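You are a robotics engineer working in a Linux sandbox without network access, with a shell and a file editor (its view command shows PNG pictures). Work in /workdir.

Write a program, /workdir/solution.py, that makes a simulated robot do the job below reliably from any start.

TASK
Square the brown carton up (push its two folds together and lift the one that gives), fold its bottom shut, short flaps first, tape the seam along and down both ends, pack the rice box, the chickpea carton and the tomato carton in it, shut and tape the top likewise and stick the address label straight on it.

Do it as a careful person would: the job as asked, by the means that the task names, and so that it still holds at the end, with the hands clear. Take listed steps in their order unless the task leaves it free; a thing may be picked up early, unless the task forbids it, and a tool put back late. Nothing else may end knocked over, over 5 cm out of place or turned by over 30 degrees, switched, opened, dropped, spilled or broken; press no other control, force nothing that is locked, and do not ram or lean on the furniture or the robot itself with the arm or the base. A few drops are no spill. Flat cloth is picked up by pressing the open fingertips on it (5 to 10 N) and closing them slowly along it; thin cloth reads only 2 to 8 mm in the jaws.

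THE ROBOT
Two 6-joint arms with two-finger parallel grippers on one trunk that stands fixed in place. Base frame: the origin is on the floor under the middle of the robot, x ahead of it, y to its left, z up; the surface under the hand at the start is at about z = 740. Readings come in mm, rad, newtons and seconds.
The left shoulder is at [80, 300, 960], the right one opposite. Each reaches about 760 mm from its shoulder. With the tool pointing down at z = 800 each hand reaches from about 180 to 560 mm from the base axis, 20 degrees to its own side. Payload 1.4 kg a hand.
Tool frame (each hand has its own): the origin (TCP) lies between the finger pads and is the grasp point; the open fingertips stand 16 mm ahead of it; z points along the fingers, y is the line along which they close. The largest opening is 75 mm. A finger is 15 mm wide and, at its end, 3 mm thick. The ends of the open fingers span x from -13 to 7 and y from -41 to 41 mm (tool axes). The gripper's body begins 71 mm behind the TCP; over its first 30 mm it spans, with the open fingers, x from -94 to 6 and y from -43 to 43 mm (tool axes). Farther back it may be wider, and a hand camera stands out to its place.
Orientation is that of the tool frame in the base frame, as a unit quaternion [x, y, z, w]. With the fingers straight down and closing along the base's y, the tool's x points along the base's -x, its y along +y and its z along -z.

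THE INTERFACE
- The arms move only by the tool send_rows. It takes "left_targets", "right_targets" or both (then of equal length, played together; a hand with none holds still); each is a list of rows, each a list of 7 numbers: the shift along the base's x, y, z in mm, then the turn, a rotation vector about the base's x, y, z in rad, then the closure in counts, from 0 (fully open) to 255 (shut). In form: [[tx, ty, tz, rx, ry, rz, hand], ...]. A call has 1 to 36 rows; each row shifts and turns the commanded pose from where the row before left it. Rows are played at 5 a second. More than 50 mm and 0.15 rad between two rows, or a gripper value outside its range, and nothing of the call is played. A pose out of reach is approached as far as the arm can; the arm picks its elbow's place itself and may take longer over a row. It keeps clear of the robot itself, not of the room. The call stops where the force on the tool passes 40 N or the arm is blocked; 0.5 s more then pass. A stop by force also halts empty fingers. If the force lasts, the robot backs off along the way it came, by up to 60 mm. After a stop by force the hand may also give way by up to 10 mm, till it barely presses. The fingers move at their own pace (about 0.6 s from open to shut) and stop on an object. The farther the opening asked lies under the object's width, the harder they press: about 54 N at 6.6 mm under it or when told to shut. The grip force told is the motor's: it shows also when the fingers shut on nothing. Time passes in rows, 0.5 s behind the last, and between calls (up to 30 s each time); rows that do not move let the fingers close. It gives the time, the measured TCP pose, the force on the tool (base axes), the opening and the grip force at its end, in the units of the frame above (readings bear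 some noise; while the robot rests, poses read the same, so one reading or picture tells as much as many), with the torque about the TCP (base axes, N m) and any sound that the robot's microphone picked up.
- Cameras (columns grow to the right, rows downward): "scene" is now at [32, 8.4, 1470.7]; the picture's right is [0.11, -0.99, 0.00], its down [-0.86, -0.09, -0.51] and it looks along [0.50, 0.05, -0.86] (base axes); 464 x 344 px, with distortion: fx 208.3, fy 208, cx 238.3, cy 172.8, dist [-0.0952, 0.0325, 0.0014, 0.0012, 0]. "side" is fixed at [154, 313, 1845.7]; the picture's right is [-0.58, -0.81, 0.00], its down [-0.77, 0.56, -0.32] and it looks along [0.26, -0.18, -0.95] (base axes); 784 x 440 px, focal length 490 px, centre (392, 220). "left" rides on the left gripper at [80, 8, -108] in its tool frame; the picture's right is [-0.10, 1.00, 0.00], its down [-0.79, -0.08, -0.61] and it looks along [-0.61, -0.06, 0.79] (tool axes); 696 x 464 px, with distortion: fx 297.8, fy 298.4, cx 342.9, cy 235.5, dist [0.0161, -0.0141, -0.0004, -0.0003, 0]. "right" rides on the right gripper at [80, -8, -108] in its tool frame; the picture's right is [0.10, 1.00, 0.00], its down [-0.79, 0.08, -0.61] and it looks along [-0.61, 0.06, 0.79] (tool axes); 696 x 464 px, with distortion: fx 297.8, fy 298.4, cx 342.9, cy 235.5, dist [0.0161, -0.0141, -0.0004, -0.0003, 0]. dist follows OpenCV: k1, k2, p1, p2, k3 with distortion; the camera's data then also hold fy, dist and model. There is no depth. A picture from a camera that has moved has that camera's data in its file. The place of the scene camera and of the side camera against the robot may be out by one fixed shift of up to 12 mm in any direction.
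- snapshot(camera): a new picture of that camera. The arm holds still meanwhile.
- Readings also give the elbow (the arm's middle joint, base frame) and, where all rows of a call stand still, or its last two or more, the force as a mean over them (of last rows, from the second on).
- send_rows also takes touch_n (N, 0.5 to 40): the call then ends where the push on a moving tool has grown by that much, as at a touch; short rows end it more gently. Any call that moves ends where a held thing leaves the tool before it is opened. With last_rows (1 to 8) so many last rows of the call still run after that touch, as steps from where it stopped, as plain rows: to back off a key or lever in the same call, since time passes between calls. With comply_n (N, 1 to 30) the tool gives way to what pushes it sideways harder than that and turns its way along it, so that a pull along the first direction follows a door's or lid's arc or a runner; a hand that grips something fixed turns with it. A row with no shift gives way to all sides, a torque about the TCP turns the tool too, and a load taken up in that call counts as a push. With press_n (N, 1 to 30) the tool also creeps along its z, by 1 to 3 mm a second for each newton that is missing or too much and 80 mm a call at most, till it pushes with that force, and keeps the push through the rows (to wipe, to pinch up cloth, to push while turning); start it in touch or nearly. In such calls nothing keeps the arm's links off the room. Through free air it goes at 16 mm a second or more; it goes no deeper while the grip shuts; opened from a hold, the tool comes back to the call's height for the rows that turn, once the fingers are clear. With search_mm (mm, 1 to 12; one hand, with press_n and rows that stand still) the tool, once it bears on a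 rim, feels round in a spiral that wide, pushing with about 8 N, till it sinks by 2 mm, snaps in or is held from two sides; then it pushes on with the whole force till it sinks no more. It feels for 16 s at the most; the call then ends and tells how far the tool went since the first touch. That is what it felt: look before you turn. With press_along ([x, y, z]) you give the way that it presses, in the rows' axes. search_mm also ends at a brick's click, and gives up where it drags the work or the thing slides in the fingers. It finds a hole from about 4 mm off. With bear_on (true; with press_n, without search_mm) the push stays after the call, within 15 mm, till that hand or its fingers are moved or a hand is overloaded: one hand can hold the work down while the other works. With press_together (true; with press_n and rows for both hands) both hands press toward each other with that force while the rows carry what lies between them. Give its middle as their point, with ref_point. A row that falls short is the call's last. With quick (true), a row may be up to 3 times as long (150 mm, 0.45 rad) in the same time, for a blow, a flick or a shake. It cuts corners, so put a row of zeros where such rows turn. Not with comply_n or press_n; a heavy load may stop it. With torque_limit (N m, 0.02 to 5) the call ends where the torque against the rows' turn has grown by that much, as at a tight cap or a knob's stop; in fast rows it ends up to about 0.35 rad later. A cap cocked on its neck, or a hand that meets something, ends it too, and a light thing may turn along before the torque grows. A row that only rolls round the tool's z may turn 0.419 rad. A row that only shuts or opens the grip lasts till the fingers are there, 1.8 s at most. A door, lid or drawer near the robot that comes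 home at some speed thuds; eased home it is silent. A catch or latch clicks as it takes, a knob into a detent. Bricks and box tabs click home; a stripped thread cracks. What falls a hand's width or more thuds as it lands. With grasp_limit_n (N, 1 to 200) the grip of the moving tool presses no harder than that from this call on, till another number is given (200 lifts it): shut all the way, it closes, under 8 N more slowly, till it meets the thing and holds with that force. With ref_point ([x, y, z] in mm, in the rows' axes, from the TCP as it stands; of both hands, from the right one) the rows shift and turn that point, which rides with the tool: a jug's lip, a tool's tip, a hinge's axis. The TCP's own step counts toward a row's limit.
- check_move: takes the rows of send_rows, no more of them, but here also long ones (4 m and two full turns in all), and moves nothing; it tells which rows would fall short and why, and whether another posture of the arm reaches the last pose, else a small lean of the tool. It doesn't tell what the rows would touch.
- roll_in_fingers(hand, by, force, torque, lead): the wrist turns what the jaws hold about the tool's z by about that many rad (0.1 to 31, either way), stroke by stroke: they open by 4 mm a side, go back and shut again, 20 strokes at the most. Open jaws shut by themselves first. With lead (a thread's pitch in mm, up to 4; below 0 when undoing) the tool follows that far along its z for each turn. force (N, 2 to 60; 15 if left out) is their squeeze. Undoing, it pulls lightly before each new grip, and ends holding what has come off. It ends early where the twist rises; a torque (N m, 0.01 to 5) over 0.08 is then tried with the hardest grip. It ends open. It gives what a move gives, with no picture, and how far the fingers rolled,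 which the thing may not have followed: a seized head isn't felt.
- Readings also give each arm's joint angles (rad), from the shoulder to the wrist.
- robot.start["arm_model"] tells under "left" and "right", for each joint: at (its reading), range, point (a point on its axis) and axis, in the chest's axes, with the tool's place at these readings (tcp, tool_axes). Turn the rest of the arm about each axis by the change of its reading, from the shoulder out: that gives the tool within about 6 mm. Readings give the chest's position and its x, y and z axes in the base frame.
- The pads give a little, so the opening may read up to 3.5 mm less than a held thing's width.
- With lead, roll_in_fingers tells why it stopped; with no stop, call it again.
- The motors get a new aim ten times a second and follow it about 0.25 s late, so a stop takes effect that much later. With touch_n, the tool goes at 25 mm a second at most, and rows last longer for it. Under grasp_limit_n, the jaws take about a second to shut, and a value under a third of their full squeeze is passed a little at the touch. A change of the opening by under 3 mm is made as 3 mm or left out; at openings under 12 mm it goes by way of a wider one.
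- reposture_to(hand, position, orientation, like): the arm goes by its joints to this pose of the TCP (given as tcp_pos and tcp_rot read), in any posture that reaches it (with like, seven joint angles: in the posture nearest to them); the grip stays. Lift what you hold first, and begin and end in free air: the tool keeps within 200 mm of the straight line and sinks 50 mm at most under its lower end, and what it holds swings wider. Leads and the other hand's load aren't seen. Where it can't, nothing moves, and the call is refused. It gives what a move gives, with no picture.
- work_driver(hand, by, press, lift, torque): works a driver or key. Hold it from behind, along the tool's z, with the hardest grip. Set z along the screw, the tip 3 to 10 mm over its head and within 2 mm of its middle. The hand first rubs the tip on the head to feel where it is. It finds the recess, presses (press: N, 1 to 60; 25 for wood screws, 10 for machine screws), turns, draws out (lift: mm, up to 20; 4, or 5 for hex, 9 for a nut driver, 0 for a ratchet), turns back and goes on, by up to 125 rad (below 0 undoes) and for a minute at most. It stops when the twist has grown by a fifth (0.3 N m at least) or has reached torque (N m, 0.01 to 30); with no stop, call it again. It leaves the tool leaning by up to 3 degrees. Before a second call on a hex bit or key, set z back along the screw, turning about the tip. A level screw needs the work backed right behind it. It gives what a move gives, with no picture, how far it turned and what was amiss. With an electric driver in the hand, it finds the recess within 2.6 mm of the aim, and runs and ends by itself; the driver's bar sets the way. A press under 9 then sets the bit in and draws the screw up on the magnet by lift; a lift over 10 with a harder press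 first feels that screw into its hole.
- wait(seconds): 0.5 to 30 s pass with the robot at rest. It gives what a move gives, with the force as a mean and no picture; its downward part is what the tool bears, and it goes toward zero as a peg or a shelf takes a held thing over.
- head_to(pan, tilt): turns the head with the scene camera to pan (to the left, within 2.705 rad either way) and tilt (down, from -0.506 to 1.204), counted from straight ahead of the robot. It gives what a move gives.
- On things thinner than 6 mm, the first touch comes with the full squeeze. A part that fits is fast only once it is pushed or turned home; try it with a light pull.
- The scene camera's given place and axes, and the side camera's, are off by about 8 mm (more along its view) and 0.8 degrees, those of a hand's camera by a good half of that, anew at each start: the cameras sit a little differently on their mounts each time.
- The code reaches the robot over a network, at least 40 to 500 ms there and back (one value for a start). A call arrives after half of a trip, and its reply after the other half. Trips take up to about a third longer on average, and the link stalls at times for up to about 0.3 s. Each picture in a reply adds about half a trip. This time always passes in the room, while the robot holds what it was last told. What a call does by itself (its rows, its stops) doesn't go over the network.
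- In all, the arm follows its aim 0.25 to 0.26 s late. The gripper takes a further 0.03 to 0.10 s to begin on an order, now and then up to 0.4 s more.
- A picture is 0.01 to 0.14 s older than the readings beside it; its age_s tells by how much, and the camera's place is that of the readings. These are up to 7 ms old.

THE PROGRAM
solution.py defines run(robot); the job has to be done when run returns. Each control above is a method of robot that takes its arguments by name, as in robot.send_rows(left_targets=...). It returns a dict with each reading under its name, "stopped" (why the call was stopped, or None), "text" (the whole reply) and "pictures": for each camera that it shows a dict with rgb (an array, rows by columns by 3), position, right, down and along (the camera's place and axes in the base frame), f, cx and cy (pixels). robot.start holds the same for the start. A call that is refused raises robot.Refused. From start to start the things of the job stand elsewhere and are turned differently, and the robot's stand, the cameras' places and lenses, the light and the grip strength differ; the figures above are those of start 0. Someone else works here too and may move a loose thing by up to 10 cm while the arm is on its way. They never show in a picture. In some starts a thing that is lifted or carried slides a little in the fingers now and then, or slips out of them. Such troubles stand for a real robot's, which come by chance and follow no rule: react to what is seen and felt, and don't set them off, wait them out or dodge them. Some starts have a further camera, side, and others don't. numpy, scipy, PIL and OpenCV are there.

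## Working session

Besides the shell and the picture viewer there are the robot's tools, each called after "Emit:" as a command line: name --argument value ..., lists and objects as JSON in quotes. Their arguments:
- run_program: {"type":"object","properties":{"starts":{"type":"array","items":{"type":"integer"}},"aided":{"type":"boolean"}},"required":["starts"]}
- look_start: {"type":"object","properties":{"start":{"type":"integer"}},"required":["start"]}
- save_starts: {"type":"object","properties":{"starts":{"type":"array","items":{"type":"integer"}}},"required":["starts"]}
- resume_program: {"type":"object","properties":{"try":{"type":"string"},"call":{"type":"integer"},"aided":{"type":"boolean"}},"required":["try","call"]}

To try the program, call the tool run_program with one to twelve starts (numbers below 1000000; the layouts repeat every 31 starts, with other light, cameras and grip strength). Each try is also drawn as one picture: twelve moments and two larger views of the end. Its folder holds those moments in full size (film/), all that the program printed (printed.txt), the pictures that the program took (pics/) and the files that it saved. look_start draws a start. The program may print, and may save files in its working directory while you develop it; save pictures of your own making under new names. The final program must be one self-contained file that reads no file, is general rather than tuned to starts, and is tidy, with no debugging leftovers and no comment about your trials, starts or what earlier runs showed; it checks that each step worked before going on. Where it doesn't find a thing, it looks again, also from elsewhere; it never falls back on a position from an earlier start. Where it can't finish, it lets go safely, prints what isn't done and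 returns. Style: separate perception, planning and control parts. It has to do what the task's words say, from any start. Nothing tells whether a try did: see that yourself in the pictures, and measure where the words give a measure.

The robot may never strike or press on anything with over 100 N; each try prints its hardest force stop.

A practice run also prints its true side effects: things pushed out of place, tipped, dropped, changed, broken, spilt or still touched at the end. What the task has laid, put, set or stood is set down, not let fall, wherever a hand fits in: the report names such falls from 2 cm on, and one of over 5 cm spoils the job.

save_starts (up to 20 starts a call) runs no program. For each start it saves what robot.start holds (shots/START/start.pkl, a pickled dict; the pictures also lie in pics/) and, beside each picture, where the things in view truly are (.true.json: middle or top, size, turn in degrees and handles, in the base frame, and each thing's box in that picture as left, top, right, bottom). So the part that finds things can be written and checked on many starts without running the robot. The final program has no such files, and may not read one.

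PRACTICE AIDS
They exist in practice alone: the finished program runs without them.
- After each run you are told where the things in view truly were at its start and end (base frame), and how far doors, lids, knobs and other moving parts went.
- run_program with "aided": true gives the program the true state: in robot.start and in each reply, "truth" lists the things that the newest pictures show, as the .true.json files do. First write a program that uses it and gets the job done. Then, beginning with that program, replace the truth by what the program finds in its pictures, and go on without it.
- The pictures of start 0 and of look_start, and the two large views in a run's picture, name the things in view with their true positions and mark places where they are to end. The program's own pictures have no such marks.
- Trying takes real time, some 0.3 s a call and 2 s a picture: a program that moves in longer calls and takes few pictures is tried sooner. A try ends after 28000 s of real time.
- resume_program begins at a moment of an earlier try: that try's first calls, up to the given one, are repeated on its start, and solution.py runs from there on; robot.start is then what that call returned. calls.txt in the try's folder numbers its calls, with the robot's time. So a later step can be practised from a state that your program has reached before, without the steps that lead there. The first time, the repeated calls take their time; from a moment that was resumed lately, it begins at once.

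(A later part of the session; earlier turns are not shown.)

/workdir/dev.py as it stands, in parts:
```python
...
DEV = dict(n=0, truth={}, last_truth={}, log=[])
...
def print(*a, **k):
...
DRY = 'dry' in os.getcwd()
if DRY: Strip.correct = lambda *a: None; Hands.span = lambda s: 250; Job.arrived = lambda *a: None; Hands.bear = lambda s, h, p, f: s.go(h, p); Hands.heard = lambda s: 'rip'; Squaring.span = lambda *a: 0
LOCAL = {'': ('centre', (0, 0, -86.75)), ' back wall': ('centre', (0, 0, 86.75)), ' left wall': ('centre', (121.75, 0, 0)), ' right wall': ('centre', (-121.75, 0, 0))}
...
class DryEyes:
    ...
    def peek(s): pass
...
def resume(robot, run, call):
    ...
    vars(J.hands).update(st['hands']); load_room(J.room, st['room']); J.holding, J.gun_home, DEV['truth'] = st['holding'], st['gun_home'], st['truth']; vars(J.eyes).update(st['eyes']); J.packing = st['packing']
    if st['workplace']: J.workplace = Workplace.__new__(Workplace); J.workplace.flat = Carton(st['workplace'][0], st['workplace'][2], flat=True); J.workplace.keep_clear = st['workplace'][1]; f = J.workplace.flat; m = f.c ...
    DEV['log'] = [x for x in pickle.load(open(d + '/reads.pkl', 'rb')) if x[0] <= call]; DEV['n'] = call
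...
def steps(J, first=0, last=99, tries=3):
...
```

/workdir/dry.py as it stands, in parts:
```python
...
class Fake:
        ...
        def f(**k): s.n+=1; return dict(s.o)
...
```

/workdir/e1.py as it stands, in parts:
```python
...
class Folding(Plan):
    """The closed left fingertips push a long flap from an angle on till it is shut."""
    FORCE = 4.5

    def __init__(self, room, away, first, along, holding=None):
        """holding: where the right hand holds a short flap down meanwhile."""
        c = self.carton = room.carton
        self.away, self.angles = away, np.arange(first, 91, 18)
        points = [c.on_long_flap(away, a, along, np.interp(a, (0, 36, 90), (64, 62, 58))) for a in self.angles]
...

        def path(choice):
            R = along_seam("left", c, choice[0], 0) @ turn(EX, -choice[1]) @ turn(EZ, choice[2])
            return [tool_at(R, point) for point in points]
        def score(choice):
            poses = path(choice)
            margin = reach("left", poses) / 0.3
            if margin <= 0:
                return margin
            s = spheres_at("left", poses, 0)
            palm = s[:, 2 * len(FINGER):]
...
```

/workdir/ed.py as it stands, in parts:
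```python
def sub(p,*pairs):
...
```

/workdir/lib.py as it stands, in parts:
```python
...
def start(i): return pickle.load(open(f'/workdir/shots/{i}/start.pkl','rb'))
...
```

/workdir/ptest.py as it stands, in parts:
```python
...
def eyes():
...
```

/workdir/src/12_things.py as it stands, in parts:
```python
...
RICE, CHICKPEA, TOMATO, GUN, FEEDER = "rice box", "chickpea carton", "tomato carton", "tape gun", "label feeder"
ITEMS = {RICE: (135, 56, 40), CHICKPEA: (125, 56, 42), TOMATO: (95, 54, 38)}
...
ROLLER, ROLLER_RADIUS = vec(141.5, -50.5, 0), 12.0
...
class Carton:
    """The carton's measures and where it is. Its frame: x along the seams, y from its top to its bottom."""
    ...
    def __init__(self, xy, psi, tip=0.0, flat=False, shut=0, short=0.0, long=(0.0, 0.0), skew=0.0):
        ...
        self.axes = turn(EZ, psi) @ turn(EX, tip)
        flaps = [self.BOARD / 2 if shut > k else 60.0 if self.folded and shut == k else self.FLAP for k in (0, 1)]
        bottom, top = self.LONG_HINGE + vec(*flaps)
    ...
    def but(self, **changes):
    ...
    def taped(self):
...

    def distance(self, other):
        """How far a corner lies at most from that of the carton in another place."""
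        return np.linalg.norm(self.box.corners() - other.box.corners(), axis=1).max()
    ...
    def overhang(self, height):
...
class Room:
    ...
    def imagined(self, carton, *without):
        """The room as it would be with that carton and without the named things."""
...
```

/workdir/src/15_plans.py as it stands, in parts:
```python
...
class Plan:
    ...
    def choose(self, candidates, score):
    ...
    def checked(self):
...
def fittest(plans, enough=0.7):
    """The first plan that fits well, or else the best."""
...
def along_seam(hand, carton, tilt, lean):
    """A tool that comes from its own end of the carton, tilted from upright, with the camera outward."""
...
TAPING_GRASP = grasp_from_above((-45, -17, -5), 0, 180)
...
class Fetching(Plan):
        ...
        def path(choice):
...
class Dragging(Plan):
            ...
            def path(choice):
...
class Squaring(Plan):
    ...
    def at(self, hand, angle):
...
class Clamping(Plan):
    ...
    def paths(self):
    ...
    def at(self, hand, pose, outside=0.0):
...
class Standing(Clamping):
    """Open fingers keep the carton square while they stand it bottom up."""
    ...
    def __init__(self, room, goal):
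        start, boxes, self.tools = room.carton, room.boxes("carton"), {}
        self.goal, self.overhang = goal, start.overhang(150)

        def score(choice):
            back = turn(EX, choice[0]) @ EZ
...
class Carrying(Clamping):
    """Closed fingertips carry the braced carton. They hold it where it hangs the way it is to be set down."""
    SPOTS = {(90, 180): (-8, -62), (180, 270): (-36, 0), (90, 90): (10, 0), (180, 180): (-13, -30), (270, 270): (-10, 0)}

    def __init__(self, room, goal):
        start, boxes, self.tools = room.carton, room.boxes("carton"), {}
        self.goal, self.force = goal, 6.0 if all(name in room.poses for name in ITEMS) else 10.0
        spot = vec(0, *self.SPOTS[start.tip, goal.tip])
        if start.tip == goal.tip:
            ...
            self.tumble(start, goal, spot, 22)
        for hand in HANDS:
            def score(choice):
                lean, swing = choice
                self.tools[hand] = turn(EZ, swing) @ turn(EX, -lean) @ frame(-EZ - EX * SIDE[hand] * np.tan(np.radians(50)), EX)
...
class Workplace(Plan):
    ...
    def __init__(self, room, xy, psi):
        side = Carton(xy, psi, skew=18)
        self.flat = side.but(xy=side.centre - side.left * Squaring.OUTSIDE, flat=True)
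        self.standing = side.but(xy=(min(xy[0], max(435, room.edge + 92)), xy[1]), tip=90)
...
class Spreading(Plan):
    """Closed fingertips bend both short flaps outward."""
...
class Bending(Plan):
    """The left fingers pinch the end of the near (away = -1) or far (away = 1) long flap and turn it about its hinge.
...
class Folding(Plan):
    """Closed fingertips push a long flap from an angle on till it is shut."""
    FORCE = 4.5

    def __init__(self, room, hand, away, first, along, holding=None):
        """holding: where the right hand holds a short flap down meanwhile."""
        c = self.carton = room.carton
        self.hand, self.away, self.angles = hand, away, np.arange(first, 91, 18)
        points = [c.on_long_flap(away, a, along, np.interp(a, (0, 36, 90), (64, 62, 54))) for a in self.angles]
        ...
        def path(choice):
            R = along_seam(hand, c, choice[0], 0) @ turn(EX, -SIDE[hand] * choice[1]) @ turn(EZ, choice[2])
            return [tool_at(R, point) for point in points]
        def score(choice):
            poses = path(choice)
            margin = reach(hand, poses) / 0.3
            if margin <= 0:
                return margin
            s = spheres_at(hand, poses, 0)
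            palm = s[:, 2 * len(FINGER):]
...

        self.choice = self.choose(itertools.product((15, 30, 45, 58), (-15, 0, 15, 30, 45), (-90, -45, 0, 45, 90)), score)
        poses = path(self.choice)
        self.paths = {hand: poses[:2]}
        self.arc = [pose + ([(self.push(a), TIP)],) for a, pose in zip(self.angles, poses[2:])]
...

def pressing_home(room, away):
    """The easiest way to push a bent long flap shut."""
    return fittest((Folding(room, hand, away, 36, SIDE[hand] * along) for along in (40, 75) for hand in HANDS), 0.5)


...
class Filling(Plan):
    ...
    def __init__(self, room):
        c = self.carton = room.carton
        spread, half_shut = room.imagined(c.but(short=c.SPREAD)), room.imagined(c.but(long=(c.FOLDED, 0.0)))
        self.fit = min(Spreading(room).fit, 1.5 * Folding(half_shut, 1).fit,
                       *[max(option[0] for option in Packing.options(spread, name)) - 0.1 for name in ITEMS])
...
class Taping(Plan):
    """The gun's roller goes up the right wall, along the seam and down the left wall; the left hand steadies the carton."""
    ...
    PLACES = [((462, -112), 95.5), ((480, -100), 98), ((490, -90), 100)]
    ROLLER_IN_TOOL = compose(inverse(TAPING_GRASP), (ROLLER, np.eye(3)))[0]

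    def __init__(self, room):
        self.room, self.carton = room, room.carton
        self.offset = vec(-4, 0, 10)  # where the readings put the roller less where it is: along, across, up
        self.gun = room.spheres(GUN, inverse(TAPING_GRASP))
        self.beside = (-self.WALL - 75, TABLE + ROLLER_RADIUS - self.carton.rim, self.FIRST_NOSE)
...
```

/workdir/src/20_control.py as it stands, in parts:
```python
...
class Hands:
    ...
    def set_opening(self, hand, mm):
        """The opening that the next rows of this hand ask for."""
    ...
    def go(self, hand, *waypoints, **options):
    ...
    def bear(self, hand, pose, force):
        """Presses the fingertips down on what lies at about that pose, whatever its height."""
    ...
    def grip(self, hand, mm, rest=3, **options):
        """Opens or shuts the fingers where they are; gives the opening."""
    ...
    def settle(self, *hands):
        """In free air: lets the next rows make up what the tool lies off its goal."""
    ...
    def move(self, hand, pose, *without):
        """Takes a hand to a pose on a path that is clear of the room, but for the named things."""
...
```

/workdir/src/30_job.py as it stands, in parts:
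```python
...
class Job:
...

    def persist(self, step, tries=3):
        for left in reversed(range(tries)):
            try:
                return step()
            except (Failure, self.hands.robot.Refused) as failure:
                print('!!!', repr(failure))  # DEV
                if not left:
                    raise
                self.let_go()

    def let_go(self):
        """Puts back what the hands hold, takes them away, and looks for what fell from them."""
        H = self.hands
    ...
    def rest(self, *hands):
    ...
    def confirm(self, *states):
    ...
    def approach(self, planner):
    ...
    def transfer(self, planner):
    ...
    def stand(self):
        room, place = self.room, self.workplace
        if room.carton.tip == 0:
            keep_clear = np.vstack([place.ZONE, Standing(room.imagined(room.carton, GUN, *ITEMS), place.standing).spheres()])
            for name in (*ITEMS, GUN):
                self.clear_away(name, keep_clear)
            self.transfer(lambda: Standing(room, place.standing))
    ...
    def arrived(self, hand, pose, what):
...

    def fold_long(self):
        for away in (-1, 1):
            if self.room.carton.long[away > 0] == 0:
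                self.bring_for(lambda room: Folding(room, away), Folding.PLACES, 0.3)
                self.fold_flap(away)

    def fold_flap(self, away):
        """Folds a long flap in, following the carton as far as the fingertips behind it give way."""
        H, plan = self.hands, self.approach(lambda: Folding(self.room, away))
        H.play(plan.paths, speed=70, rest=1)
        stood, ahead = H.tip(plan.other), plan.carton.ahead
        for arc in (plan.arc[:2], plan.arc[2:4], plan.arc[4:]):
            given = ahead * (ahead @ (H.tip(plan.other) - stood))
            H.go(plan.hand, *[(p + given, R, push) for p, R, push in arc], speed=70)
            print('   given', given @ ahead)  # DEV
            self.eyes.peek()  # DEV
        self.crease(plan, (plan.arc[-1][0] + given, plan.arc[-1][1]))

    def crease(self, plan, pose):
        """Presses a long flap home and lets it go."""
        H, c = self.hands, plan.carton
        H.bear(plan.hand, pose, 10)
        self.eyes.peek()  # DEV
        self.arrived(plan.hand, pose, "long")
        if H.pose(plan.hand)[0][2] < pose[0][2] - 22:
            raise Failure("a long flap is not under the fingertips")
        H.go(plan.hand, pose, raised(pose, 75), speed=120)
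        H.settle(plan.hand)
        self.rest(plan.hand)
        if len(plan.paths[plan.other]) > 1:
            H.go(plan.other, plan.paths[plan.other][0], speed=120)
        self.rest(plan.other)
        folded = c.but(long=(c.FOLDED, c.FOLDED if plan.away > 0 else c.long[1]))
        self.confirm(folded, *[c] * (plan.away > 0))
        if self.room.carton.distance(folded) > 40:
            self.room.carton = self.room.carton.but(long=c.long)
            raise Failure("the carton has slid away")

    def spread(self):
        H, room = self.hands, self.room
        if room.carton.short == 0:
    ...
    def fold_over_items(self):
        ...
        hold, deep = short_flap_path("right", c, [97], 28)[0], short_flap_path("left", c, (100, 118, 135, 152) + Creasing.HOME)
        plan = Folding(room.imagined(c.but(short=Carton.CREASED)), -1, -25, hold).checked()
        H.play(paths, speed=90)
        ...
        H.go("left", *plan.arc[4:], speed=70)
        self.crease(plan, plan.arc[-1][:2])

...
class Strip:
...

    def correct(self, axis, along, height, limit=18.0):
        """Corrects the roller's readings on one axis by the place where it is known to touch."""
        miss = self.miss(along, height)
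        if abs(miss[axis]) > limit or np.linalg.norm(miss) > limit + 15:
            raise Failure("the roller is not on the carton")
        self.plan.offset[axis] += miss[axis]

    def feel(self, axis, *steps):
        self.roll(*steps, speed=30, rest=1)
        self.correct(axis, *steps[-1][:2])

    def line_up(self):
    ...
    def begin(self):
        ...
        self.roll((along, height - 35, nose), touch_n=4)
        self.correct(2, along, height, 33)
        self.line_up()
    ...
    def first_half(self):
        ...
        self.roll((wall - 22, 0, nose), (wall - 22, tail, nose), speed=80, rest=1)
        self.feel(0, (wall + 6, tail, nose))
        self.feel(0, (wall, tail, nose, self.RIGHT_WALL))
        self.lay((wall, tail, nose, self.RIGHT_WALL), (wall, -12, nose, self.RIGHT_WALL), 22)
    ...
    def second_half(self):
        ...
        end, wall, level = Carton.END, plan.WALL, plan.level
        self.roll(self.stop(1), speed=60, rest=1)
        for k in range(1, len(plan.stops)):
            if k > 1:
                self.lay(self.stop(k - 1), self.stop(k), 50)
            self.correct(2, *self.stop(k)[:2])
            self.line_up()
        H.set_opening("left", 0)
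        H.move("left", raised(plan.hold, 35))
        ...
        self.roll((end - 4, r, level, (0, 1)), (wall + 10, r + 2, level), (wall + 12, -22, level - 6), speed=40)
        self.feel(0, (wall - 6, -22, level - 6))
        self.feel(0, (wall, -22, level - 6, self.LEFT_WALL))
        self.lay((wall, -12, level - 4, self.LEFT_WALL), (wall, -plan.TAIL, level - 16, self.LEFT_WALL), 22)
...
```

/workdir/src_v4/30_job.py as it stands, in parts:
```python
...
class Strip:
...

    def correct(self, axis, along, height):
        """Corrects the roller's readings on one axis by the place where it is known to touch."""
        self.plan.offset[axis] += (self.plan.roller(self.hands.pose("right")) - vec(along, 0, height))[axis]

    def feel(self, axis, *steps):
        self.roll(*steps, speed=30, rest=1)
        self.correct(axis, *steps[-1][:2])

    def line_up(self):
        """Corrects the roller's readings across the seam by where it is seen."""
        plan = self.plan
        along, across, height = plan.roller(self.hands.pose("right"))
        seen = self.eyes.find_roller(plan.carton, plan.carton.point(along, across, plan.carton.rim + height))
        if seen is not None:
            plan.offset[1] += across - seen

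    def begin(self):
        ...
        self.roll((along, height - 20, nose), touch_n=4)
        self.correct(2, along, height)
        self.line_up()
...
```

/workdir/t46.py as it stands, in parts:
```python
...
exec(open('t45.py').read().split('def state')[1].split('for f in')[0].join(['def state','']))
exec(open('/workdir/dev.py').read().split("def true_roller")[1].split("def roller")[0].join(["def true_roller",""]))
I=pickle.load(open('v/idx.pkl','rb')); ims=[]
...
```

```bash
cd /workdir && ls runs | tail -22 | tr '\n' ' '; for r in 064 065 066 067; do echo "--- $r"; cat runs/${r}_*/log.txt | grep -v picture | sed -E 's/ +/ /g' | cut -c1-200 | tail -14; done
```

```text
060_start129 060_start133 060_start144 060_start148 061_start126 062_start126 063_start124 063_start126 063_start129 063_start133 063_start144 063_start148 064_start133 065_start133 066_start133 067_start133 068_start124 068_start126 068_start129 068_start133 068_start144 068_start148 --- 064
 {'': ([467, 17, 760], None), 'right wall': ([473, -106, 850], 87.5), 'left wall': ([480, 138, 842], 87.5), 'back wall': ([485, 15, 932], 92.5)} bbf=0 btf=0 bw=92 ftf=0 lbf=0 ltf=0 lw=87 rbf=0 rtf=0 r
 tips [array([484.8, 143.3, 847.5]), array([ 470.9, -109.9, 853.4])]
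 78 t137.0 | l [467 154 893] e[0. 0. 0.] r[0 0 0] F[-1 11 -1] o60.3 | r [460 -130 900] e[0. 0. 0.] r[0 0 0] F[-1 -10 0] o59.7 
 {'': ([419, 14, 821], None), 'right wall': ([464, -111, 897], 87.3), 'left wall': ([464, 133, 893], 87.3), 'back wall': ([508, 9, 969], 92.7)} bbf=0 btf=0 bw=92 ftf=0 lbf=0 ltf=0 lw=87 rbf=0 rtf=0 rw
 tips [array([468.3, 138.6, 889.6]), array([ 462.1, -114.7, 897.7])]
 80 t139.0 | l [449 138 916] e[0. 0. 0.] r[0 0 0] F[-1 0 0] o60.3 | r [446 -126 915] e[0. 0. 0.] r[0 0 0] F[0 -1 -1] o59.7 
 {'': ([450, 41, 777], None), 'left wall': ([448, 135, 826], 57.2), 'back wall': ([452, -4, 944], 122.8)} bbf=0 btf=0 bw=122 fbf=0 ftf=0 lbf=0 ltf=0 lw=57 rbf=0 rtf=0
 tips [array([448.7, 122.2, 912.5]), array([ 446.7, -110. , 911.7])]
 82 t141.0 | l [434 115 896] e[0. 0. 0.] r[0 0 0] F[0 0 2] o60.3 | r [433 -115 890] e[0. 0. 0.] r[0 0 0] F[-1 -1 -1] o59.7 
 {'': ([421, 95, 783], None), 'left wall': ([438, 151, 808], 28.4), 'back wall': ([390, -12, 914], 151.6)} bbf=0 btf=0 bw=151 fbf=0 ftf=1 lbf=0 ltf=0 lw=28 rbf=0 rtf=0
 tips [array([432.6, 99.6, 893.5]), array([431.3, -99. , 887.3])]
 84 t142.5 | l [433 102 876] e[0. 0. 0.] r[0 0 0] F[0 1 0] o60.3 | r [433 -101 870] e[0. 0. 0.] r[0 0 0] F[0 -2 -2] o59.7 
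 {'': ([425, 98, 787], None), 'left wall': ([437, 143, 798], 16.5), 'back wall': ([391, -29, 897], 163.5)} bbf=0 btf=0 bw=163 fbf=0 ftf=0 lbf=0 ltf=0 lw=16 rbf=0
 tips [array([431.5, 86.6, 874.3]), array([431.5, -85.5, 867.3])]
--- 065
 {'': ([441, 39, 783], None), 'right wall': ([454, -98, 906], 54.8), 'left wall': ([436, 131, 827], 54.8), 'back wall': ([448, -6, 950], 125.2)} bbf=0 btf=0 bw=125 ftf=1 lbf=0 ltf=0 lw=54 rbf=0 rtf=0 
 tips [array([458.7, 122.1, 906.2]), array([ 455.3, -105.9, 913.2])]
 82 t139.4 | l [452 122 913] e[0. 0. 0.] r[0 0 0] F[2 1 0] o60.3 | r [448 -110 917] e[0. 0. 0.] r[0 0 0] F[0 -2 -1] o59.7 
 {'': ([439, 62, 790], None), 'right wall': ([447, -88, 915], 38.5), 'left wall': ([435, 135, 820], 38.5), 'back wall': ([443, -15, 944], 141.5)} bbf=0 btf=0 bw=141 ftf=1 lbf=0 ltf=0 lw=38 rbf=0 rtf=0
 tips [array([451.6, 106. , 910.2]), array([448.7, -94.4, 914. ])]
 84 t140.8 | l [443 105 910] e[0. 0. 0.] r[0 0 0] F[0 1 0] o60.3 | r [444 -98 907] e[0. 0. 0.] r[0 0 0] F[0 -2 -2] o59.7 
 {'': ([422, 85, 794], None), 'right wall': ([394, -72, 913], 28.1), 'back wall': ([406, -13, 933], 151.9), 'left wall': ([435, 144, 814], 28.1)} btf=0 bw=151 fbf=0 ftf=0 lbf=0 ltf=0 lw=28 rbf=0 rtf=0
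 tips [array([441.8, 88.8, 907.2]), array([443.1, -82.7, 904.1])]
 86 t142.1 | l [436 85 893] e[0. 0. 0.] r[0 0 0] F[1 -1 1] o60.3 | r [436 -85 888] e[0. 0. 0.] r[0 0 0] F[-1 0 0] o59.7 
 {'': ([417, 95, 799], None), 'right wall': ([375, -69, 914], 12.8), 'back wall': ([386, -26, 916], 167.2), 'left wall': ([428, 138, 801], 12.8)} btf=0 bw=167 fbf=0 ftf=0 lbf=0 ltf=0 lw=12 rbf=0 rtf=0
 tips [array([434. , 69.2, 891.1]), array([434.8, -69.6, 885.3])]
 88 t143.1 | l [435 80 884] e[0. 0. 0.] r[0 0 0] F[-1 1 3] o60.3 | r [436 -84 885] e[0. 0. 0.] r[0 0 0] F[0 -1 0] o59.7 right OUT: row 1 (row 1: joint 6 at its end; short by 7.0 mm and 0.0 rad)
 {'': ([418, 98, 800], None), 'right wall': ([374, -69, 910], 8.2), 'back wall': ([384, -31, 906], 171.8), 'left wall': ([428, 136, 796], 8.2)} btf=0 bw=171 fbf=0 ftf=0 lbf=0 ltf=0 lw=8 rbf=0 rtf=0 rw
 tips [array([433.4, 64.3, 881.8]), array([434.8, -68.8, 882.5])]
--- 066
 75 t135.2 | l [484 160 845] e[0. 0. 0.] r[0 0 0] F[2 10 -2] o60.3 | r [469 -125 849] e[0. 0. 0.] r[0 0 0] F[0 -10 0] o59.7 
 {'': ([477, 17, 753], None), 'right wall': ([475, -105, 844], 87.6), 'left wall': ([482, 138, 837], 87.6), 'back wall': ([480, 16, 927], 92.4)} [array([485.8, 143.8, 843.3]), array([ 472.4, -109.3, 8
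 77 t136.5 | l [485 159 856] e[0. 0. 0.] r[0 0 0] F[2 9 -2] o60.3 | r [470 -125 861] e[0. 0. 0.] r[0 0 0] F[-1 -10 -2] o59.7 
 {'': ([478, 17, 765], None), 'right wall': ([475, -105, 856], 87.4), 'left wall': ([483, 138, 847], 87.4), 'back wall': ([480, 16, 938], 92.6)} [array([487.2, 143.5, 854.4]), array([ 472.7, -109. , 8
 79 t137.8 | l [484 159 868] e[0. 0. 0.] r[0 0 0] F[1 10 -2] o60.3 | r [470 -125 873] e[0. 0. 0.] r[0 0 0] F[-1 -11 -2] o59.7 
 {'': ([477, 17, 776], None), 'right wall': ([475, -105, 868], 87.3), 'left wall': ([483, 138, 858], 87.3), 'back wall': ([481, 16, 950], 92.7)} [array([486.7, 143.2, 865.8]), array([ 472.7, -109.4, 8
 81 t139.0 | l [485 159 879] e[0. 0. 0.] r[0 0 0] F[1 10 -3] o60.3 | r [470 -125 886] e[0. 0. 0.] r[0 0 0] F[0 -10 0] o59.7 
 {'': ([478, 17, 788], None), 'right wall': ([475, -105, 881], 86.9), 'left wall': ([484, 138, 869], 86.9), 'back wall': ([481, 16, 962], 93.1)} [array([487.5, 143.2, 877.6]), array([ 473.1, -108.9, 8
 83 t140.3 | l [485 159 890] e[0. 0. 0.] r[0 0 0] F[1 10 -2] o60.3 | r [470 -124 898] e[0. 0. 0.] r[0 0 0] F[0 -10 -2] o59.7 
 {'': ([478, 17, 800], None), 'right wall': ([475, -105, 893], 86.8), 'left wall': ([484, 138, 881], 86.8), 'back wall': ([481, 16, 974], 93.2)} [array([487.4, 143.1, 888.6]), array([ 472.9, -108.9, 8
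 85 t141.6 | l [485 159 903] e[0. 0. 0.] r[0 0 0] F[3 11 -3] o60.3 | r [469 -124 910] e[0. 0. 0.] r[0 0 0] F[0 -12 0] o59.7 
 {'': ([478, 17, 812], None), 'right wall': ([475, -105, 905], 86.9), 'left wall': ([484, 138, 893], 86.9), 'back wall': ([481, 16, 986], 93.1)} [array([487.2, 143.1, 901.3]), array([ 472.6, -108.8, 9
 87 t143.0 | l [485 158 919] e[0. 0. 0.] r[0 0 0] F[2 10 -2] o60.3 | r [470 -124 926] e[0. 0. 0.] r[0 0 0] F[0 -10 -1] o59.7 
 {'': ([479, 17, 828], None), 'right wall': ([475, -105, 921], 86.8), 'left wall': ([484, 138, 909], 86.8), 'back wall': ([481, 16, 1002], 93.2)} [array([487.3, 142.5, 916.8]), array([ 472.9, -108.9, 
--- 067
 75 t135.7 | l [477 157 891] e[0. 0. 0.] r[0 0 0] F[3 12 -3] o60.0 | r [464 -127 898] e[0. 0. 0.] r[0 0 0] F[0 -12 0] o59.7 
 {'': ([447, 17, 807], None), 'right wall': ([469, -108, 894], 86.8), 'left wall': ([474, 136, 887], 86.8), 'back wall': ([495, 12, 973], 93.2)} [array([479.1, 141. , 888.4]), array([ 467.3, -111.6, 8
 77 t136.9 | l [468 154 913] e[0. 0. 0.] r[0 0 0] F[0 11 -2] o60.0 | r [460 -130 920] e[0. 0. 0.] r[0 0 0] F[-2 -12 -1] o59.7 
 {'': ([420, 15, 841], None), 'right wall': ([464, -111, 917], 86.9), 'left wall': ([465, 133, 914], 86.9), 'back wall': ([509, 8, 990], 93.1)} [array([469. , 138.4, 910.2]), array([ 461.8, -114.1, 91
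 79 t138.2 | l [456 145 930] e[0. 0. 0.] r[0 0 0] F[-1 0 0] o60.3 | r [452 -128 934] e[0. 0. 0.] r[0 0 0] F[0 0 -1] o59.7 
 {'': ([442, 31, 770], None), 'right wall': ([448, -99, 884], 67.8), 'left wall': ([437, 137, 828], 67.8), 'back wall': ([443, 7, 942], 112.2)} [array([455.8, 129.7, 927.1]), array([ 453.6, -112.6, 93
 81 t139.5 | l [449 135 938] e[0. 0. 0.] r[0 0 0] F[2 2 1] o60.3 | r [446 -122 938] e[0. 0. 0.] r[0 0 0] F[-2 -1 1] o59.7 
 {'': ([428, 51, 773], None), 'right wall': ([438, -87, 888], 60.3), 'left wall': ([424, 148, 827], 60.3), 'back wall': ([433, 10, 941], 119.7)} [array([448.7, 118.9, 935.2]), array([ 446. , -106.6, 9
 83 t140.8 | l [441 126 935] e[0. 0. 0.] r[0 0 0] F[2 2 1] o60.3 | r [440 -119 932] e[0. 0. 0.] r[0 0 0] F[-2 -1 -1] o59.7 
 {'': ([418, 77, 780], None), 'right wall': ([431, -75, 895], 45.4), 'left wall': ([411, 156, 821], 45.4), 'back wall': ([425, 4, 936], 134.6)} [array([440.1, 109.8, 932.4]), array([ 439.2, -103.2, 92
 85 t142.0 | l [432 114 918] e[0. 0. 0.] r[0 0 0] F[2 1 1] o60.3 | r [434 -112 912] e[0. 0. 0.] r[0 0 0] F[-2 0 -1] o59.7 
 {'': ([400, 126, 780], None), 'right wall': ([357, -38, 884], 30.2), 'back wall': ([372, 20, 912], 149.8), 'left wall': ([415, 184, 809], 30.2)} [array([431.1, 97.7, 915.5]), array([432.9, -96.7, 909
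 87 t144.2 | l [434 97 882] e[0. 0. 0.] r[0 0 0] F[1 6 11] o59.7 | r [435 -94 871] e[0. 0. 0.] r[0 0 0] F[0 -4 -3] o59.4 
 {'': ([406, 138, 790], None), 'right wall': ([366, -44, 875], 2.0), 'back wall': ([374, -10, 867], 178.0), 'left wall': ([413, 173, 782], 2.0)} [array([432.9, 81.2, 880.4]), array([433.5, -78.3, 868.
```

```bash
cd /workdir && for d in runs/063_* runs/068_*; do echo $d $(awk '/^=== MARK/{k=$5} k==2||k==3' $d/log.txt | grep -E "C=|spans|SLIP" | tail -4 | sed -E 's/ +/ /g; s/\([^)]*\)//g' | cut -c1-110 | tr '\n' '|'); done
```

```text
runs/063_start124 C=0 tip 0 [345.4 140.9] 104.3 ERR [-4. 0.1] 2.0 miss 2 lbf=0 lw=2| C=0 tip 0 [384.5 -13.2] 88.4 ERR [2.1 2.8] 0.6 miss 5 bbf=0 btf=0 bw=178 fbf=0 ftf=0 lbf=0 ltf=0 lw=2 rbf=0 | C=0 tip 0 [382.1 24.1] 89.2 skew 13 ERR [ 0.5 26. ] -0.3 miss 25 bbf=0 btf=0 bw=106 fbf=0 ftf=0 lbf=0 ltf=0| C=0 tip 90 [383.2 3.7] 92.1 ERR [1.6 3.9] -0.5 miss 4 bbf=0 bw=93 fbf=0 ftf=0 lbf=0 ltf=0 lw=86 rbf=0 rtf=0|
runs/063_start126 C=0 tip 0 [476.6 152.4] 88.4 lbf=0| C=0 tip 0 [474.1 -15.2] 88.2 ERR [3. 0.9] 0.4 miss 5 bbf=0 btf=0 bw=178 fbf=0 ftf=0 lbf=0 ltf=0 lw=2 rbf=0 r| C=0 tip 0 [477.2 19.8] 87.3 skew 12 ERR [ 2.6 18.3] -0.4 miss 22 bbf=0 btf=0 bw=105 fbf=0 ftf=0 lbf=0 ltf=0| C=0 tip 90 [442.5 0.6] 89.2 ERR [4.1 0.6] -0.1 miss 2 bbf=0 btf=0 bw=92 fbf=0 ftf=0 lbf=0 ltf=0 lw=87 rbf=0|
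runs/063_start129 C=0 tip 0 [444.6 -8.4] 97.1 ERR [3.1 0.2] 0.7 miss 5 bbf=0 rbf=0| C=0 tip 0 [468.3 -20.2] 88.4 ERR [3.6 0.9] 0.6 miss 5 bbf=0 btf=0 bw=178 fbf=0 ftf=0 lbf=0 ltf=0 lw=2 rbf=0 | C=0 tip 0 [472.2 12.6] 82.4 skew 13 ERR [ 5.8 20. ] -0.1 miss 22 bbf=0 btf=-1 bw=105 fbf=0 ftf=0 ltf=1 lw=7| C=0 tip 90 [440.8 -2.2] 87.1 ERR [ 4.7 -2.7] -0.5 miss 1 bbf=0 btf=1 bw=88 fbf=0 ftf=0 lbf=0 ltf=1 lw=91 rb|
runs/063_start133 C=None tip 0 [485.3 75.7] 61.4 skew 23 ERR [91.3 25.5] -79.8 miss 185 bbf=0 btf=0 bw=115 fbf=0 lbf=0 ltf=0 | C=None tip 0 [469.6 95.2] 78.4 skew 19 ERR [169.8 104.5] -22.1 miss 134 lbf=0 ltf=0 lw=64| C=None tip 0 [469.5 96.5] 78.4 skew 20 ERR [169.7 105.8] -22.0 miss 134 lbf=0 ltf=0 lw=64| C=None tip 0 [469.5 96.7] 78.5 skew 20 ERR [169.7 106. ] -21.9 miss 134 lbf=0 ltf=0 lw=64|
runs/063_start144 C=0 tip 0 [500.5 -27.5] 95.3 ERR [ 2.2 -1.3] 0.6 miss 5 bbf=0 rbf=0| C=0 tip 0 [482.8 -27.8] 89.4 ERR [ 4. -2.3] 0.0 miss 5 bbf=0 btf=0 bw=178 fbf=0 lbf=0 ltf=0 lw=2 rbf=0 rtf=0| C=0 tip 0 [483.5 1.1] 86.3 skew 13 ERR [ 3.8 20.1] -0.3 miss 22 bbf=0 btf=-1 bw=104 fbf=0 ftf=0 ltf=1 lw=75| C=0 tip 90 [442.7 -2.3] 90.2 ERR [ 3.3 -0.4] -0.3 miss 2 bbf=0 btf=0 bw=92 fbf=0 lbf=0 ltf=1 lw=87 rbf=0 rt|
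runs/063_start148 C=0 tip 0 [445.3 88.9] 97.2 | C=0 tip 0 [469.9 -16.3] 90.1 ERR [ 4.4 -0.5] 0.5 miss 5 btf=0 bw=178 fbf=0 ftf=0 lbf=0 ltf=0 lw=2 rbf=0 rtf=| C=0 tip 0 [469.4 20.7] 90.8 skew 15 ERR [ 2.8 25.7] 0.2 miss 24 bbf=0 btf=0 bw=106 fbf=0 ftf=0 ltf=0 lw=73 | C=0 tip 90 [431.9 2.4] 93.8 ERR [4.8 9. ] 1.2 miss 7 bbf=0 btf=1 bw=96 ftf=0 lbf=0 ltf=0 lw=83 rbf=0 rtf=0 |
runs/068_start124 C=0 tip 0 [385. -7.7] 88.8 ERR [2.3 3.3] 0.1 miss 5 bbf=0 btf=0 bw=178 fbf=0 ftf=0 lbf=0 ltf=0 lw=2 rbf=0 rt| C=0 tip 0 [384.5 27.1] 89.7 skew 13 ERR [ 0.7 26.6] -0.3 miss 26 bbf=0 btf=0 bw=106 fbf=0 ftf=0 lbf=0 ltf| spans [248 246 246 245 246 245 245]| C=0 tip 90 [379.5 4.3] 91.6 ERR [1.4 5.7] -0.7 miss 4 bbf=0 btf=0 bw=93 ftf=0 lbf=0 ltf=0 lw=86 rbf=0 rtf=0|
runs/068_start126 C=0 tip 0 [472.9 -13.2] 88.7 ERR [3. 0.4] 0.3 miss 5 bbf=0 btf=0 bw=178 fbf=0 ftf=0 lbf=0 ltf=0 lw=2 rbf=0 r| C=0 tip 0 [474.6 21.7] 87.8 skew 12 ERR [ 2.5 18.7] -0.6 miss 23 bbf=0 btf=0 bw=105 fbf=0 ftf=0 lbf=0 ltf| spans [250 249 249 249 249 249 249]| C=0 tip 90 [442. 0.4] 88.9 ERR [3.6 0.7] 0.1 miss 2 bbf=0 btf=1 bw=92 fbf=0 ftf=0 lbf=0 ltf=0 lw=87 rbf=0 r|
runs/068_start129 C=0 tip 0 [467.2 -19.8] 88.7 ERR [3.8 0.7] 0.5 miss 5 bbf=0 btf=0 bw=178 fbf=0 ftf=0 lbf=0 ltf=0 lw=2 rbf=0 | C=0 tip 0 [469.8 17.2] 85.3 skew 13 ERR [ 4.7 21.8] -0.2 miss 22 bbf=0 btf=-1 bw=105 fbf=0 ftf=0 lbf=0 lt| spans [244 243 243 243 244 244 244]| C=0 tip 90 [441. -1.9] 87.1 ERR [ 4.5 -2.4] -0.3 miss 1 bbf=0 btf=1 bw=89 fbf=0 ftf=0 lbf=0 ltf=1 lw=90 rbf|
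runs/068_start133 C=0 tip 0 [436.1 26.9] 88.6 skew 10 ERR [-7.8 5.3] -5.0 miss 16 lbf=0 rbf=0| SLIP [256.1 254.4 254.4 251.6 236.8]| C=0 tip 0 [404.2 58.7] 110.7 skew 23 ERR [-20.8 38.3] -2.2 miss 42 bbf=0 btf=0 bw=117 ftf=1 lbf=0 ltf=1 l| C=0 tip 0 [404.5 59.3] 110.0 skew 23 ERR [-14.6 23.4] -1.0 miss 27 lbf=0 ltf=1 lw=62|
runs/068_start144 C=0 tip 0 [484.4 -26.4] 89.1 ERR [ 3.5 -0.4] 0.3 miss 5 bbf=0 btf=0 bw=178 fbf=0 lbf=0 ltf=0 lw=2 rbf=0 rtf=| C=0 tip 0 [486.4 -4.3] 86.7 skew 11 ERR [ 3.8 17.3] 0.1 miss 19 bbf=0 btf=-1 bw=103 fbf=0 ftf=0 ltf=1 lw=| spans [243 242 243 243 243 243 243]| C=0 tip 90 [440.3 -0.7] 91.3 ERR [3.4 1.7] 0.5 miss 3 bbf=0 btf=0 bw=93 fbf=0 lbf=0 ltf=1 lw=86 rbf=0 rtf=0|
runs/068_start148 C=0 tip 0 [469.3 -15.5] 89.8 ERR [ 4.4 -0.5] 0.5 miss 5 btf=0 bw=178 fbf=0 ftf=0 lbf=0 ltf=0 lw=2 rbf=0 rtf=| C=0 tip 0 [468. 20.9] 90.3 skew 14 ERR [ 4. 23.9] 0.1 miss 22 bbf=0 btf=0 bw=105 fbf=0 ftf=0 ltf=0 lw=74 | spans [237 237 237 237 236 235 236]| C=0 tip 90 [432.6 2.8] 94.9 ERR [ 5.2 10.6] 1.9 miss 8 bbf=0 btf=0 bw=96 ftf=0 lbf=0 ltf=0 lw=83 rbf=0 rtf=|
```

```bash
cd /workdir && cat > /tmp/p2.py <<'EOF'
import sys; sys.path.insert(0,'/workdir')
from ed import sub
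P='/workdir/src/15_plans.py'; J='/workdir/src/30_job.py'
sub(P,
('''    """Closed fingertips push a long flap from an angle on till it is shut."""
    FORCE = 4.5

    def __init__(self, room, hand, away, first, along, holding=None):''','''    """The closed left fingertips push a long flap from an angle on till it is shut."""
    FORCE = 4.5

    def __init__(self, room, away, first=36, along=80, holding=None):'''),
("self.hand, self.away, self.angles = hand, away, np.arange(first, 91, 18)","self.away, self.angles = away, np.arange(first, 91, 18)"),
("along_seam(hand, c, choice[0], 0) @ turn(EX, -SIDE[hand] * choice[1])",'along_seam("left", c, choice[0], 0) @ turn(EX, -choice[1])'),
('''            margin = reach(hand, poses) / 0.3
            if margin <= 0:
                return margin
            s = spheres_at(hand, poses, 0)''','''            margin = reach("left", poses) / 0.3
            if margin <= 0:
                return margin
            s = spheres_at("left", poses, 0)'''),
('''        self.choice = self.choose(itertools.product((15, 30, 45, 58), (-15, 0, 15, 30, 45), (-90, -45, 0, 45, 90)), score)
        poses = path(self.choice)
        self.paths = {hand: poses[:2]}''','''        poses = path(self.choose(itertools.product((15, 30, 45, 58), (-15, 0, 15, 30, 45), (-90, -45, 0, 45, 90)), score))
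        self.paths = {"left": poses[:2]}'''),
('''def pressing_home(room, away):
    """The easiest way to push a bent long flap shut."""
    return fittest((Folding(room, hand, away, 36, SIDE[hand] * along) for along in (40, 75) for hand in HANDS), 0.5)
''','''def long_flap_fit(room, away):
    """How well a long flap can be bent and then pushed shut where the carton stands."""
    bent = room.imagined(room.carton.but(long=(Carton.FOLDED, Carton.BENT)))
    return min(Bending(room, away).fit, 1.5 * Folding(bent, away).fit)


class Closing(Plan):
    """A place where both long flaps can be shut and taped."""

    def __init__(self, room):
        self.carton = room.carton
        self.fit = min(long_flap_fit(room, -1), long_flap_fit(room, 1))
        if self.fit > 0:
            self.fit = min(self.fit, Taping(room).fit)
'''),
('''        spread, half_shut = room.imagined(c.but(short=c.SPREAD)), room.imagined(c.but(long=(c.FOLDED, 0.0)))
        self.fit = min(Spreading(room).fit, 1.5 * Folding(half_shut, 1).fit,''','''        spread = room.imagined(c.but(short=c.SPREAD))
        self.fit = min(Spreading(room).fit, long_flap_fit(room, 1),'''),
('''    """Closed fingertips carry the braced carton. They hold it where it hangs the way it is to be set down."""
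    SPOTS = {(90, 180): (-8, -62), (180, 270): (-36, 0), (90, 90): (10, 0), (180, 180): (-13, -30), (270, 270): (-10, 0)}
''','''    """Closed fingertips carry the carton. They hold it where it hangs the way it is to be set down."""
    SPOTS = {(90, 180): (-8, -62), (180, 270): (-36, 0),
             (0, 0): (0, 30), (90, 90): (10, 0), (180, 180): (-13, -30), (270, 270): (-10, 0)}
'''),
('''        self.goal, self.force = goal, 6.0 if all(name in room.poses for name in ITEMS) else 10.0
''','''        self.goal, self.overhang = goal, start.overhang(150)
        self.force = 6.0 if all(name in room.poses for name in ITEMS) else 10.0
'''),
('''        side = Carton(xy, psi, skew=18)
''','''        side = self.side = Carton(xy, psi, skew=18)
'''),
)
s=open(J).read()
a=s.index('    def fold_long(self):'); b=s.index('    def spread(self):')
s=s[:a]+'''    def fold_long(self):
        room = self.room
        if max(room.carton.long) == 0:
            self.bring_for(Closing, Taping.PLACES, 0.6)
        self.rest(*HANDS)
        for away in (-1, 1):
            if room.carton.long[away > 0] == 0:
                self.bend(away)
            if room.carton.long[away > 0] < Carton.FOLDED:
                plan = self.approach(lambda: Folding(room, away))
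                self.hands.go("left", plan.paths["left"][1], *plan.arc, speed=70)
                self.crease(plan)

    def bend(self, away):
        H, plan = self.hands, self.approach(lambda: Bending(self.room, away))
        H.go("left", plan.at(0), speed=60, rest=1)
        width = H.grip("left", 0, rest=4, grasp_limit_n=200)
        self.eyes.peek()  # DEV
        if width > 8:
            H.grip("left", plan.opening)
            H.go("left", plan.at(0, 55), speed=80)
            raise Failure("a long flap is not between the fingers")
        H.go("left", *[plan.at(angle) for angle in plan.ANGLES], speed=50, rest=2)
        self.eyes.peek()  # DEV
        H.go("left", plan.at(58), plan.at(Carton.BENT), speed=60)
        H.grip("left", 36)
        H.go("left", plan.at(Carton.BENT, 55), speed=80)
        H.settle("left")
        self.rest("left")
        self.confirm(plan.carton.with_long_flap(away, Carton.BENT), plan.carton)

    def crease(self, plan):
        """Presses a long flap home and lets it go."""
        H, pose = self.hands, plan.arc[-1][:2]
        H.bear("left", pose, 10)
        self.eyes.peek()  # DEV
        self.arrived("left", pose, "long")
        if H.pose("left")[0][2] < pose[0][2] - 22:
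            raise Failure("a long flap is not under the fingertips")
        H.go("left", pose, raised(pose, 75), speed=120)
        H.settle("left")
        self.rest(*HANDS)
        self.confirm(plan.carton.with_long_flap(plan.away, Carton.FOLDED))

'''+s[b:]
open(J,'w').write(s)
sub(J,
('''        plan = Folding(room.imagined(c.but(short=Carton.CREASED)), -1, -25, hold).checked()''','''        plan = Folding(room.imagined(c.but(short=Carton.CREASED)), -1, 0, -25, hold).checked()'''),
("self.crease(plan, plan.arc[-1][:2])","self.crease(plan)"),
('''            for hand in HANDS:
                H.set_opening(hand, plan.opening)
                H.move(hand, plan.paths[hand][0])''','''            for hand, path in plan.paths.items():
                H.set_opening(hand, plan.opening)
                H.move(hand, path[0])'''),
('''    def persist(self, step, tries=3):
        for left in reversed(range(tries)):
            try:
                return step()
            except (Failure, self.hands.robot.Refused) as failure:
                print('!!!', repr(failure))  # DEV
                if not left:
                    raise
                self.let_go()
''','''    def persist(self, step, tries=3):
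        """Tries a step again where it fails; a slip counts as half a try."""
        while True:
            try:
                return step()
            except (Failure, self.hands.robot.Refused) as failure:
                print('!!!', repr(failure))  # DEV
                tries -= 0.5 if isinstance(failure, Dropped) else 1
                if tries <= 0:
                    raise
                self.let_go()
'''),
('''        if room.carton.tip == 0:
            keep_clear =''','''        if room.carton.tip == 0:
            if Standing(room.imagined(room.carton, GUN, *ITEMS), place.standing).fit < 0.1:
                self.transfer(lambda: Carrying(room, place.side))
            keep_clear ='''),
('''    def correct(self, axis, along, height, limit=18.0):
        """Corrects the roller's readings on one axis by the place where it is known to touch."""
        miss = self.miss(along, height)
        if abs(miss[axis]) > limit or np.linalg.norm(miss) > limit + 15:
            raise Failure("the roller is not on the carton")
        self.plan.offset[axis] += miss[axis]

    def feel(self, axis, *steps):
        self.roll(*steps, speed=30, rest=1)
        self.correct(axis, *steps[-1][:2])
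''','''    def correct(self, axis, along, height):
        """Corrects the roller's readings on one axis by the place where it is known to touch; gives by how much."""
        miss = self.miss(along, height)
        self.plan.offset[axis] += miss[axis]
        if abs(self.plan.offset[axis] - self.plan.USUAL_OFFSET[axis]) > 33 or np.linalg.norm(miss) > 42:
            raise Failure("the roller is not on the carton")
        return abs(miss[axis])

    def feel(self, axis, step):
        """Pushes the roller against the carton till it stays where it is expected."""
        for _ in range(3):
            self.roll(step, speed=30, rest=1)
            if self.correct(axis, *step[:2]) < 8:
                return
        raise Failure("the carton gives way to the roller")
'''),
("self.correct(2, along, height, 33)","self.correct(2, along, height)"),
('''        self.feel(0, (wall + 6, tail, nose))
''','''        self.roll((wall + 6, tail, nose), speed=30)
'''),
('''        self.feel(0, (wall - 6, -22, level - 6))
''','''        self.roll((wall - 6, -22, level - 6), speed=30)
'''),
('''        self.roll(self.stop(1), speed=60, rest=1)
        for k in range(1, len(plan.stops)):
            if k > 1:
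                self.lay(self.stop(k - 1), self.stop(k), 50)
            self.correct(2, *self.stop(k)[:2])
            self.line_up()
''','''        self.roll(self.stop(1), speed=60)
        for k in range(1, len(plan.stops)):
            if k > 1:
                self.lay(self.stop(k - 1), self.stop(k), 50)
            self.feel(2, self.stop(k))
            self.line_up()
'''),
)
sub(P,('''    ROLLER_IN_TOOL = compose(inverse(TAPING_GRASP), (ROLLER, np.eye(3)))[0]
''','''    ROLLER_IN_TOOL = compose(inverse(TAPING_GRASP), (ROLLER, np.eye(3)))[0]
    USUAL_OFFSET = (0.0, 0.0, 10.0)  # where the readings put the roller less where it is: along, across, up
'''),('''        self.offset = vec(-4, 0, 10)  # where the readings put the roller less where it is: along, across, up
''','''        self.offset = vec(*self.USUAL_OFFSET)
'''))
sub('/workdir/src/12_things.py',('''    def distance(self, other):
        """How far a corner''','''    def with_long_flap(self, away, angle):
        return self.but(long=(self.long[0], angle) if away > 0 else (angle, self.long[1]))

    def distance(self, other):
        """How far a corner'''),("60.0 if self.folded and shut == k","68.0 if self.folded and shut == k"))
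sub('/workdir/dev.py',("Strip.correct = lambda *a: None","Strip.correct = lambda *a: 0"),("J.workplace.standing = f.but(","J.workplace.side = Carton(m, f.psi, skew=18); J.workplace.standing = f.but("))
EOF
python3 /tmp/p2.py && ./mk.sh && cat dry.py | head -60; cat dryall.sh
```

```text
# kinematic dry run of solution.py
import sys,os,pickle,json,glob,numpy as np
src=open('/workdir/solution.py').read()
D='/tmp/dry'+sys.argv[1]; os.makedirs(D,exist_ok=True); os.chdir(D)
G={'__name__':'sol'}; exec(compile(src,'solution.py','exec'),G)
Rot=G['Rot']; Box=G['Box']; turn=G['turn']; EZ=G['EZ']; vec=G['vec']
def truth(i):
    T={}
    for f in glob.glob(f'/workdir/shots/{i}/pics/*.true.json'):
        for t in json.load(open(f))['things']: T[t['name']]=t
    return T
class Fake:
    class Refused(Exception): pass
    def __init__(s,i,state=None):
        s.start=pickle.load(open(f'/workdir/shots/{i}/start.pkl','rb')); s.T=truth(i); s.start['truth']=list(s.T.values())
        if 'red tape gun' not in s.T or 'brown carton' not in s.T:
            o=truth(20 if i!=29 else i)
            if 'red tape gun' not in s.T: s.T['red tape gun']=dict(o['red tape gun'],centre=[520,-260,769.]); s.start['truth']=list(s.T.values())
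        if state: s.start.update(state)
        for o in os.environ.get('OBS','').split():
            n,v=o.split(':'); v=[float(x) for x in v.split(',')]
            for k,t in s.T.items():
                if n in k: t['centre'][:2]=v[:2]; t['yaw']=v[2]
        s.o={k:v for k,v in s.start.items() if k not in('pictures',)}; s.n=0; s.floor={}
        s.M={h:G['ArmModel'](h) for h in G['HANDS']}; T=s.T
        s.obs={n[:4]:Box(T[n]['centre'],T[n]['size'],T[n]['yaw']) for n in('rice box','chickpea carton','tomato carton')}
        l=T['address label']; Rl=turn(EZ,l['yaw']); s.obs['feeder']=Box(np.array(l['centre'])+Rl[:,1]*26-EZ*38,[120,118,75],l['yaw'])
        if 'red tape gun' in T:
            g=T['red tape gun']; Rg=turn(EZ,g['yaw']); gc=np.array(g['centre'])
            s.obs['roll']=Box(gc+Rg@vec(36,7.5,0),[100,100,58],Rg); s.obs['handle']=Box(gc+Rg@vec(-89,-17,0),[128,24,36],Rg)
        s.obs['table']=Box([800,0,640],[1100,2000,200],0); s.obs['beam']=Box([0,0,835],[260,900,80],0)
    def pose(s,h): return np.array(s.o[h+'_tcp_pos']),Rot.from_quat(s.o[h+'_tcp_rot']).as_matrix()
    def send_rows(s,left_targets=None,right_targets=None,**k):
        s.n+=1; rows={h:r for h,r in(('left',left_targets),('right',right_targets)) if r}; worst={}; s.o['stopped']=None; s.o['text']=''
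        for i in range(len(next(iter(rows.values())))):
            sp={}
            for h in G['HANDS']:
                p,R=s.pose(h)
                if h in rows:
                    r=rows[h][i]; assert np.linalg.norm(r[:3])<=50 and np.linalg.norm(r[3:6])<=0.15 or k.get('quick')
                    r=np.array(r); ref=s.pose('right')[0]+k['ref_point'] if 'ref_point' in k and i==0 and h=='left' else locals().get('ref')
                    if 'ref_point' in k: p=ref+Rot.from_rotvec(r[3:6]).as_matrix()@(p-ref); ref=ref+(r[:3] if h=='right' else 0)
                    p=p+r[:3]; R=Rot.from_rotvec(r[3:6]).as_matrix()@R
                    want=75*(1-r[6]/255)
                    if 'grasp_limit_n' in k: s.floor[h]=s.width if i==0 else s.floor[h]
                    elif want>0: s.floor[h]=0
                    s.o[h+'_opening']=max(want,s.floor.get(h,0))
                sp[h]=G['spheres_at'](h,[(p,R)],s.o[h+'_opening'])[0]
                if h in rows:
                    low=np.min(sp[h][:,2]-sp[h][:,3])-740
                    if 'touch_n' in k and low<0 and r[2]<0: p=p-EZ*low; s.o['stopped']='touch'; sp[h]=G['spheres_at'](h,[(p,R)],s.o[h+'_opening'])[0]
                    s.o[h+'_tcp_pos']=list(p); s.o[h+'_tcp_rot']=list(Rot.from_matrix(R).as_quat())
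                    q,m=s.M[h].solve(p,R)
                    if m<0.03 and m<worst.get(h+' REACH',(9,))[0]: worst[h+' REACH']=(round(m,2),i,np.round(q,2).tolist(),np.round(p).tolist())
                    for n,b in list(s.obs.items())[3:4]+list(s.obs.items())[-2:]:
                        c=G['clearance'](sp[h],[b])
                        if c<(-1 if n=='table' else 5) and c<worst.get(h+' '+n,(99,))[0]: worst[h+' '+n]=(round(c),i)
            g=G['gap_between'](sp['left'],sp['right'])
            if g<15 and g<worst.get('hands',(99,))[0]: worst['hands']=(round(g),i)
            if s.o['stopped']: break
#!/bin/bash
cd /workdir
one(){ OMP_NUM_THREADS=1 OPENBLAS_NUM_THREADS=1 python3 dry.py $1 > /tmp/dryout_$1.txt 2>&1; }
export -f one
echo ${@:-$(seq 0 30)} | tr ' ' '\n' | xargs -P2 -I{} bash -c 'one {}'
for i in ${@:-$(seq 0 30)}; do python3 - $i <<'P'
import sys,re
t=open('/tmp/dryout_%s.txt'%sys.argv[1]).read()
low=[f'{a}{b}' for a,b in re.findall(r'plan (\w+) (-?[\d.]+)',t) if float(b)<0.4]
last=re.findall(r'step (\d+)',t)
print(sys.argv[1],'step',last[-1:] ,re.findall(r'edge (\d+)',t),re.findall(r'workplace (\[.*?\])',t),'moves',t.count('Moving'),low,re.findall(r'!!! (\w+\(.*\))\n',t)[:1] or (t[-200:] if '!!!' in t or 'Error' in t else ''),[l[:70] for l in t.split('\n') if re.match(r'\d+ \{',l) and not re.match(r"\d+ \{'(left|right) table': \(-[0-9],",l) and 'REACH\': ((0.0' not in l and '((-0.01), 1,' not in l])
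P
done
```

```bash
cd /workdir && time ./dryall.sh 0 2 5 9 13 20 24 28 2>&1 | cut -c1-300
```

```text
0 step ['5'] ['235'] ['[380. -25.  90.]'] moves 3 [] ["Failure('a long flap is not between the fingers')"] []
2 step ['5'] ['284'] ['[472. -25.  90.]'] moves 2 [] ["Failure('a long flap is not between the fingers')"] []
5 step ['5'] ['276'] ['[472. -25.  90.]'] moves 2 [] ["Failure('a long flap is not between the fingers')"] []
9 step ['5'] ['300'] ['[472. -25.  90.]'] moves 2 [] ["Failure('a long flap is not between the fingers')"] []
13 step ['5'] ['378'] ['[472. -25.  90.]'] moves 4 ['Moving0.21'] ["Failure('a long flap is not between the fingers')"] []
20 step ['5'] ['268'] ['[472. -25.  90.]'] moves 2 [] ["Failure('a long flap is not between the fingers')"] []
24 step ['5'] ['270'] ['[472. -25.  90.]'] moves 3 [] ["Failure('a long flap is not between the fingers')"] []
28 step ['5'] ['328'] ['[472. -25.  90.]'] moves 3 [] ["Failure('a long flap is not between the fingers')"] []
real	0m42.590s
user	1m20.492s
sys	0m1.614s
```

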